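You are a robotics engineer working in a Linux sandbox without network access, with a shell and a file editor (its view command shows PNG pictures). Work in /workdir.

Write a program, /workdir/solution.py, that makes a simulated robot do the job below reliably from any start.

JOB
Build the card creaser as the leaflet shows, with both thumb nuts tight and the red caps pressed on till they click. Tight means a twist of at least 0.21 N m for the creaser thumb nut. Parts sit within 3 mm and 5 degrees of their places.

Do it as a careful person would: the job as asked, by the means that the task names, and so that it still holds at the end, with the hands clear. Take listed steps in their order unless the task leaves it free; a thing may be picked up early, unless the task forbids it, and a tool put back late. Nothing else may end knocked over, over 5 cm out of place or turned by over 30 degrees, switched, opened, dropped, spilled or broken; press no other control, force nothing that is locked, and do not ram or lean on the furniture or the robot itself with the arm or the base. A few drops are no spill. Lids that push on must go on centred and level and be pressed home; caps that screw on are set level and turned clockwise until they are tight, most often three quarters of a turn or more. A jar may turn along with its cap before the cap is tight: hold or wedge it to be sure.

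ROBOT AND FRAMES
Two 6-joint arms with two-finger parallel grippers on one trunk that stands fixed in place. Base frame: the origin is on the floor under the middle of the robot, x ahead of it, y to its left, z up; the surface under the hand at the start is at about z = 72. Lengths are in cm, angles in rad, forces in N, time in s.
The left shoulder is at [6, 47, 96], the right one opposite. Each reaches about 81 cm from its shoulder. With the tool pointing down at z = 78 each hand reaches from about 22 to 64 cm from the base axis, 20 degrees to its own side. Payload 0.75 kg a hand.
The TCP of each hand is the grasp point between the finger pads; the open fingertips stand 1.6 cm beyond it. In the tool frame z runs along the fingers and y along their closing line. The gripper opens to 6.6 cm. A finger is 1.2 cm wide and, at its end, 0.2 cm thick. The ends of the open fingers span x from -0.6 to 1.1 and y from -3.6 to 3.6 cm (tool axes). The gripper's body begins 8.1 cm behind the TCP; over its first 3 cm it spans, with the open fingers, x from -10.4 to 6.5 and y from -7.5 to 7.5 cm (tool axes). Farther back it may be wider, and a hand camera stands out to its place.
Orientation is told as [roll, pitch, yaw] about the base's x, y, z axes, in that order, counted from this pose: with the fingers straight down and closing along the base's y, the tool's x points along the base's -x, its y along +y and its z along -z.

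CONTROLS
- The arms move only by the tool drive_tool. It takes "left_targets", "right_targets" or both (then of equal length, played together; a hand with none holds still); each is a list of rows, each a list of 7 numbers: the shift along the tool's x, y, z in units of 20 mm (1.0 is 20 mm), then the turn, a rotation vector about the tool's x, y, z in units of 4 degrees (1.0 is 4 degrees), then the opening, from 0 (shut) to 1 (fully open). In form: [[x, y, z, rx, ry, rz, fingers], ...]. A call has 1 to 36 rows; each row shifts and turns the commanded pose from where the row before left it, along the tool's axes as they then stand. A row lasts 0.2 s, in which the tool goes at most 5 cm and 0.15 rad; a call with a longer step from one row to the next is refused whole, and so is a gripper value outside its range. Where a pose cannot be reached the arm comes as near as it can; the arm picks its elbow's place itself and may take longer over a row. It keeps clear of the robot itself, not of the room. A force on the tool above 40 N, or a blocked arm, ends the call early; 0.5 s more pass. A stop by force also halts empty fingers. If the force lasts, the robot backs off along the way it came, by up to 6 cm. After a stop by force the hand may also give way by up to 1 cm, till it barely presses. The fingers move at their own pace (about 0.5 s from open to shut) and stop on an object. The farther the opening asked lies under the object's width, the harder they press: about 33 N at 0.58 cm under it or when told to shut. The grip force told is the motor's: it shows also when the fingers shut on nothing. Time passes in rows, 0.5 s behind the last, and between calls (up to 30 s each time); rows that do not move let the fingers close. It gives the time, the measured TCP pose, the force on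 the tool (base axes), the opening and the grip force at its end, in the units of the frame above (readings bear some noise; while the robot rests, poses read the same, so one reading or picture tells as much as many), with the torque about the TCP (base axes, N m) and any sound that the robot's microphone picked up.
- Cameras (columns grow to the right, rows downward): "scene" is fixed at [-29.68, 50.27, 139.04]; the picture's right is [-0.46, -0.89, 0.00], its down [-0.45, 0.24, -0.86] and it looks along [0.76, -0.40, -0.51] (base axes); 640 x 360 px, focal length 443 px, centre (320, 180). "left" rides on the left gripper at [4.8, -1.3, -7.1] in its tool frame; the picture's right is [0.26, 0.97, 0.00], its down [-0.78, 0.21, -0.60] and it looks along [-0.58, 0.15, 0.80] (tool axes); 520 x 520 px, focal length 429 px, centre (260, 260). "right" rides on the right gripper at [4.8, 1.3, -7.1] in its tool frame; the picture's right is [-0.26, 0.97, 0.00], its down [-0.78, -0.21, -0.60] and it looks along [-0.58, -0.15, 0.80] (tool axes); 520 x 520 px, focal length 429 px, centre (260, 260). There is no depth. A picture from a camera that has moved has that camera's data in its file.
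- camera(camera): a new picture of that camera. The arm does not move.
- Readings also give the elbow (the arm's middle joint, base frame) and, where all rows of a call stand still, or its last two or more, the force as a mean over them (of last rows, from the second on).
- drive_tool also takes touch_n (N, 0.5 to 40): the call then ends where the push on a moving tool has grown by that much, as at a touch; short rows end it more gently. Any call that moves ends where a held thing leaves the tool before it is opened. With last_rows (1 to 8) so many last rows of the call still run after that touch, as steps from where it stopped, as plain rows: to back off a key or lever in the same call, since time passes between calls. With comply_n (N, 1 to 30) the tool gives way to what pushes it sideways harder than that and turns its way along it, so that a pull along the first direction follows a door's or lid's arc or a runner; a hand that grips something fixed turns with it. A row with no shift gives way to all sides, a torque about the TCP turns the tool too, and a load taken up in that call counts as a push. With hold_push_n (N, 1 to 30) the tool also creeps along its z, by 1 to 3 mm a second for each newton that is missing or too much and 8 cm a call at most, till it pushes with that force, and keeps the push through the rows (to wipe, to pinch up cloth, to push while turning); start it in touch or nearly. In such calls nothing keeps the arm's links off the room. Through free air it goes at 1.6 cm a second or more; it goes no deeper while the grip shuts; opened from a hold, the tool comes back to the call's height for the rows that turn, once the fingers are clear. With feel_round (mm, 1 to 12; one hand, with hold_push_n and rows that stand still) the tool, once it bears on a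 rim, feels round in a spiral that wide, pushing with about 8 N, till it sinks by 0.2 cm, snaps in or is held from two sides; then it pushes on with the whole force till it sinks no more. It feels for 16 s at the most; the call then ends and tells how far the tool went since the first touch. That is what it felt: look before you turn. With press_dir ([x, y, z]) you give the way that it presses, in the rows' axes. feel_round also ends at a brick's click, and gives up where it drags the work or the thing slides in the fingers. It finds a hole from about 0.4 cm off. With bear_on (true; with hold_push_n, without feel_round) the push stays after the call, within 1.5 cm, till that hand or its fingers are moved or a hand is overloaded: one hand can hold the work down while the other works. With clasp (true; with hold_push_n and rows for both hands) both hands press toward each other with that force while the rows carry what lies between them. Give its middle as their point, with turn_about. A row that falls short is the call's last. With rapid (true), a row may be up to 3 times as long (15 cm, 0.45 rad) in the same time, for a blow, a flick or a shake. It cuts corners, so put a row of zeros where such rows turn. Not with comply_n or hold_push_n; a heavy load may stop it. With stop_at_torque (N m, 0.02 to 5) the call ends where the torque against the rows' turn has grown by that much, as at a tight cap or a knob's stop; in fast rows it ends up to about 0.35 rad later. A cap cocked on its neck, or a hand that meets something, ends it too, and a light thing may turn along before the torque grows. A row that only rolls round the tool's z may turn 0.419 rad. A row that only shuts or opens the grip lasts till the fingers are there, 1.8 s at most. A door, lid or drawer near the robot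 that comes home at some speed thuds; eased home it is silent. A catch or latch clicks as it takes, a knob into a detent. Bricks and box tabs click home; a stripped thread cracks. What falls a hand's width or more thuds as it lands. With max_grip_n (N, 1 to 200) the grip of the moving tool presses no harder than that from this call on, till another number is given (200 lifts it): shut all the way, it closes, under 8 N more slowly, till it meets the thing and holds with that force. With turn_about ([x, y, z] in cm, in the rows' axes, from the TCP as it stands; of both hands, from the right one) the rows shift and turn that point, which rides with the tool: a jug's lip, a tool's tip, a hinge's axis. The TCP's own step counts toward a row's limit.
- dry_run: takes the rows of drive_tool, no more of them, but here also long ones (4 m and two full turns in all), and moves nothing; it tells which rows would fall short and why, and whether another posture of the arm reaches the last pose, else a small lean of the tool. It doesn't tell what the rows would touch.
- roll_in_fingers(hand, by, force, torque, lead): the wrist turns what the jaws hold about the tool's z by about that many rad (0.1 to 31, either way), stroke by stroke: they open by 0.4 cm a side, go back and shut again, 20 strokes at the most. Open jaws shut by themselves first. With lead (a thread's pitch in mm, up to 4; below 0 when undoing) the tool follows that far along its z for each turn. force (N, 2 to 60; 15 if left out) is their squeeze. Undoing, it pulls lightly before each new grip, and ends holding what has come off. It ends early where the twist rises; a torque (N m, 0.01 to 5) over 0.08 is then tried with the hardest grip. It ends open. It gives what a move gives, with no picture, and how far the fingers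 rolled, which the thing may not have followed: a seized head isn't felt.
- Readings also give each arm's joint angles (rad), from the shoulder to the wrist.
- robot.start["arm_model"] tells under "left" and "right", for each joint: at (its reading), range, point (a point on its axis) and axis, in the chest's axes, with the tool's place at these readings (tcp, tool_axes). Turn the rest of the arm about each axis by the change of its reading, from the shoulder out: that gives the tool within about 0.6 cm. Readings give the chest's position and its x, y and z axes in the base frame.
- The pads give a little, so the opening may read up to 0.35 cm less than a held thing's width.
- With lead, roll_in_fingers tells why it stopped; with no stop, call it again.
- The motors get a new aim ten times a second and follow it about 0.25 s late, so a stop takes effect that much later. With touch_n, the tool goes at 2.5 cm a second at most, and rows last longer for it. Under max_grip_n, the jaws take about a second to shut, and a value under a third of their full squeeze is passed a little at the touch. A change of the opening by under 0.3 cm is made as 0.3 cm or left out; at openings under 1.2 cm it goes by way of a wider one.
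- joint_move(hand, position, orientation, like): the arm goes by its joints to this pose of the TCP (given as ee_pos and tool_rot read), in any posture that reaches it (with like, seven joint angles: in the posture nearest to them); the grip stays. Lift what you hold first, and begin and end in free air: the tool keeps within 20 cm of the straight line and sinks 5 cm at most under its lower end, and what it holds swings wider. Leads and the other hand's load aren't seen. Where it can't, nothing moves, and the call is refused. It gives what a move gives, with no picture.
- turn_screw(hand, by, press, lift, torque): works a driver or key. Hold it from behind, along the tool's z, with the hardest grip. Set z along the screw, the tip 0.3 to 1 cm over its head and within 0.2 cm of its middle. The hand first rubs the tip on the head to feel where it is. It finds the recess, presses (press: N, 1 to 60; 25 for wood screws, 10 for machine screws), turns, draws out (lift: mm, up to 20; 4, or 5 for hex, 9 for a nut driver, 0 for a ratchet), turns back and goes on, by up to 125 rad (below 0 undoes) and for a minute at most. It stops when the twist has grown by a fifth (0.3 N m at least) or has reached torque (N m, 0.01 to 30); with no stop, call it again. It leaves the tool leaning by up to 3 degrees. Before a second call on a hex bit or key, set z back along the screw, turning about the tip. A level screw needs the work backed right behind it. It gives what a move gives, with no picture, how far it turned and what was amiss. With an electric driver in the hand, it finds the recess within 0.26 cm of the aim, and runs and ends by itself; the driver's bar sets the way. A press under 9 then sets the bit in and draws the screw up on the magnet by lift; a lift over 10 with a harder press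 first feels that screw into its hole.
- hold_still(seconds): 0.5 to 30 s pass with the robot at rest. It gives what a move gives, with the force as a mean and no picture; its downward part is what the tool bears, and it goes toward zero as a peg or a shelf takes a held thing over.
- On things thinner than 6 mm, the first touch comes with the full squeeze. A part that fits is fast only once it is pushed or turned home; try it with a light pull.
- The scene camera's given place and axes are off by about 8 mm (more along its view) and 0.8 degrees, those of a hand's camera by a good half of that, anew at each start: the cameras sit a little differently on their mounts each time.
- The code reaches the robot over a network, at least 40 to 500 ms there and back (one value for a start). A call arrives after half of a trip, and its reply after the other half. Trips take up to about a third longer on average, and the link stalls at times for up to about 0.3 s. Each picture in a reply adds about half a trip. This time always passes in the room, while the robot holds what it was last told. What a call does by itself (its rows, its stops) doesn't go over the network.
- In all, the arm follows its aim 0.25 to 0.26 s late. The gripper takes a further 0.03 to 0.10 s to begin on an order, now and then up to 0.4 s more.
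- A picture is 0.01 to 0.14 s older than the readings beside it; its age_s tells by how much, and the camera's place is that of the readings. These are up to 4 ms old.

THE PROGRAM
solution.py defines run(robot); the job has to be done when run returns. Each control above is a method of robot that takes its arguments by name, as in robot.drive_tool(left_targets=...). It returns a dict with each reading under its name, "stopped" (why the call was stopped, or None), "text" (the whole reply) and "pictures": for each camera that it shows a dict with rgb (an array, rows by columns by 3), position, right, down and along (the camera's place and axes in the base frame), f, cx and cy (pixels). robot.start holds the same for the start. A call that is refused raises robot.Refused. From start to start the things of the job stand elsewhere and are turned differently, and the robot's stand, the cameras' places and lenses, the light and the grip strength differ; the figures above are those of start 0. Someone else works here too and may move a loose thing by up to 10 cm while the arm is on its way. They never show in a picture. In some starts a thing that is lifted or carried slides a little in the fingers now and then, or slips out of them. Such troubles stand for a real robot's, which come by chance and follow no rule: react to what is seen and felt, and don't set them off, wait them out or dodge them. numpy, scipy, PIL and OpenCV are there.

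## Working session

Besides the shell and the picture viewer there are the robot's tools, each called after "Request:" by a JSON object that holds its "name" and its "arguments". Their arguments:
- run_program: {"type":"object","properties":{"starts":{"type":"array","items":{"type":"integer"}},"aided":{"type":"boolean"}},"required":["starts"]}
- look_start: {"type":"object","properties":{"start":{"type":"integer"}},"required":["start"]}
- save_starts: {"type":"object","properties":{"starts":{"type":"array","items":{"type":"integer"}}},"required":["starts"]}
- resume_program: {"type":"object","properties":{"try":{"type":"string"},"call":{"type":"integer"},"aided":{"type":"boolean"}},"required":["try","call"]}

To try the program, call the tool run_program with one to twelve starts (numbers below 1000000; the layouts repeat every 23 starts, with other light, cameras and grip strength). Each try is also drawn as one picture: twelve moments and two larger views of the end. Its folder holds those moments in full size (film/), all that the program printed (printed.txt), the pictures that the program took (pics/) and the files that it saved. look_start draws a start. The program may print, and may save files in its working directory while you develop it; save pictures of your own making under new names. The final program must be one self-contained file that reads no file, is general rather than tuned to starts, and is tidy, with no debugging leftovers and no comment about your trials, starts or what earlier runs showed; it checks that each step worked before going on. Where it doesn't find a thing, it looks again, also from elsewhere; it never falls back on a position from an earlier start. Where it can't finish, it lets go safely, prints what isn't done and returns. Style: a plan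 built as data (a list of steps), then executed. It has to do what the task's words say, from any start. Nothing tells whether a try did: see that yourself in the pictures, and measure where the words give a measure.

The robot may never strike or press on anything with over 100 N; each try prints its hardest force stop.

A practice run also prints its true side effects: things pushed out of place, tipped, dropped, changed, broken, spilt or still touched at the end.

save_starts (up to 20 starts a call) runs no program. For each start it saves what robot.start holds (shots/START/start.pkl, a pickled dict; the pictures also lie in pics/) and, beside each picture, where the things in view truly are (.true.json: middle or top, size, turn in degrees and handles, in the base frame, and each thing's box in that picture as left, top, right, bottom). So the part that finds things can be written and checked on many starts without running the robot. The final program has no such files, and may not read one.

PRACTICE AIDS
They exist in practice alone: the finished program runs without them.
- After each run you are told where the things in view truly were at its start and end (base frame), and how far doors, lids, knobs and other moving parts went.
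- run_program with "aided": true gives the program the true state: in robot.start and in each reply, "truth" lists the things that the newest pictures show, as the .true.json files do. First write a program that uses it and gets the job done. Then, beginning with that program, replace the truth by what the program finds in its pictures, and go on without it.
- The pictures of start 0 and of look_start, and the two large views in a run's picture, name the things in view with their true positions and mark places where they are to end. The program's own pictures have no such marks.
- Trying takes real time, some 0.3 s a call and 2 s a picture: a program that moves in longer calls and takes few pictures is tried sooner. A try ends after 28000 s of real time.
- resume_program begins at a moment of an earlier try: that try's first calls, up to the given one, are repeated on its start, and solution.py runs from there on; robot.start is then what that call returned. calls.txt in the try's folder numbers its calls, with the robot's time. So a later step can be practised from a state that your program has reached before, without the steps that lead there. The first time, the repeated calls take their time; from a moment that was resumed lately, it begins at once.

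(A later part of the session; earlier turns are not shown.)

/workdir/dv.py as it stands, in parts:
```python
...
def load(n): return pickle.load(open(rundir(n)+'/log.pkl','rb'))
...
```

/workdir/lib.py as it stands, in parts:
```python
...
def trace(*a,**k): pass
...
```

View /workdir/v/f49.png

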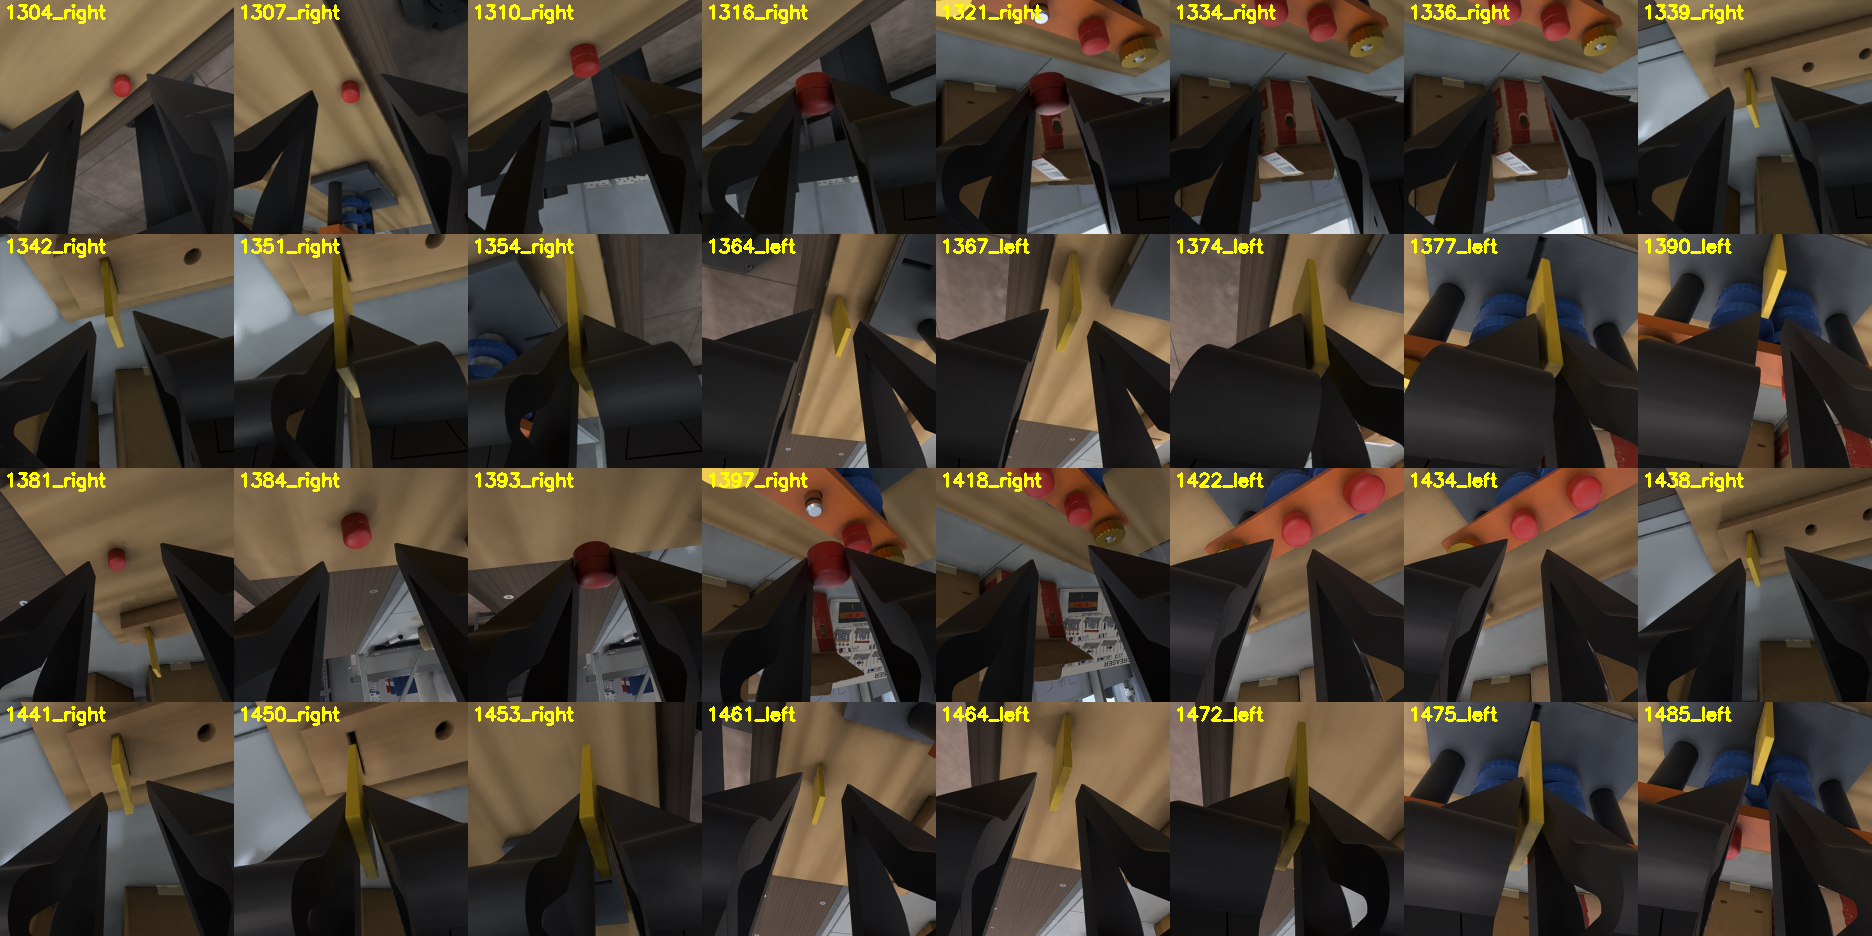

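```bash
cd /workdir; export OMP_NUM_THREADS=1; timeout 100 python3 - <<'E'
import glob,pickle
for f in sorted(glob.glob('runs/0[34]*/log.pkl')):
    d=f[:-8]
    try:
        if 'snap' not in open(d+'/trace.txt').read(): continue
        log,_=pickle.load(open(f,'rb'))
    except Exception: continue
    out=[];last=None
    for k,(n,a,r) in enumerate(log):
        if 'snap' in str(r.get('heard')): out.append(f'SNAP@{k}')
        t=r.get('truth')
        if t:
            t=t.get('things',[]) if isinstance(t,dict) else t
            c=sorted((round(x['centre'][1]),x['centre'][2]) for x in t if 'axle cap' in x['name'] and 83.9<x['centre'][2]<84.8)
            if c and c!=last: out.append(f'{k}:{c}');last=c
    if any(':' in o for o in out): print(d[5:],' '.join(out))
E
awk '$1>=1160 && $1<=1182' runs/041_start64/trace.txt | cut -c1-120
```

```text
1162 2919s push 0 [-0.02  0.01  0.33 -0.  ] [ 0.11  0.13 -0.04 -0.   -0.    0.01] [-5.1 -7.8  7. ]
1166 2932s push 1 [ 0.    0.01  0.42 -0.  ] [ 0.1   0.08 -0.08 -0.01  0.    0.  ] [-2.  -3.4  5.9]
1169 2943s push 2 [ 0.03 -0.02  0.33  0.  ] [ 0.05 -0.23 -0.65  0.    0.    0.  ] [-1.5 -0.8  3.2]
1170 2945s seated [ 0.04 -0.23  0.01  0.    0.01 -0.  ] [-2.6 -2.7  5.7]
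1174 2953s ! drive_tool None ['snap']
1177 2958s creaser 0.85 132 [-0.03  0.04  0.02  0.    0.    0.  ]
1177 2958s check 0.98 43 0.94 0.68 [-0.05 -0.    0.22  0.01 -0.    0.  ]
1179 2959s creaser 0.89 130 [-0.02  0.03  0.02  0.    0.    0.  ]
1179 2959s check 0.97 41 0.93 0.71 [-0.04  0.01  0.18  0.01 -0.    0.  ]
1179 2959s == feed guide 0.13 right 10.12 1
1182 2966s examine guide 0.73 [-0.03 -0.23 -0.28  0.    0.   -0.01]
```

View /workdir/runs/049_start154/film.png

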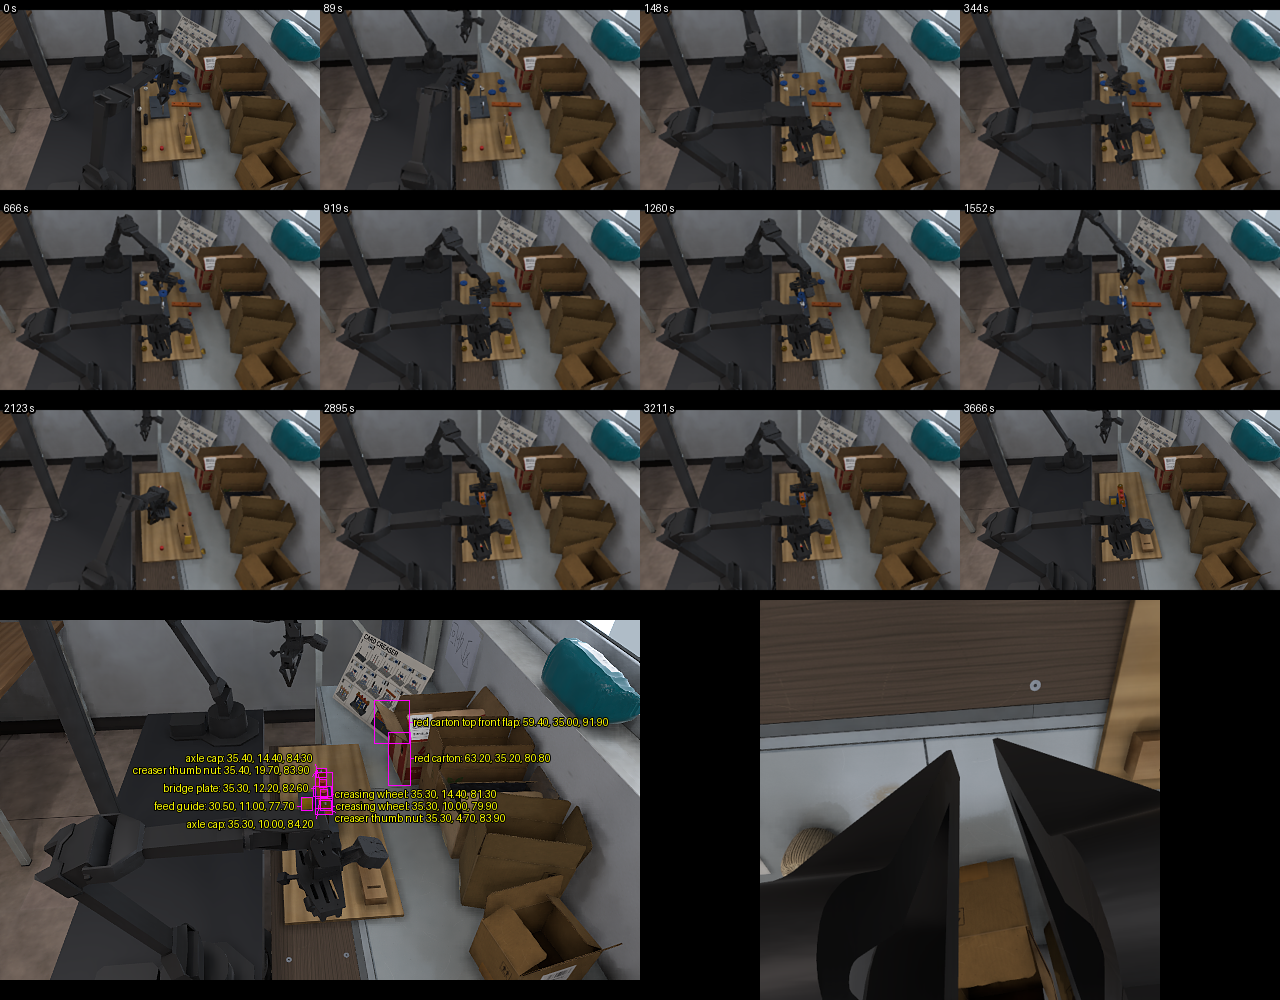

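```bash
cd /workdir && cmp solution.py /tmp/solution_049.py && echo identical; python3 -c "import ast;ast.parse(open('/workdir/solution.py').read());print('parses')"; wc -l solution.py; grep -nE "open\(|truth|pickle|imwrite|\.save\(" solution.py | head
```

```text
identical
parses
2238 solution.py
```

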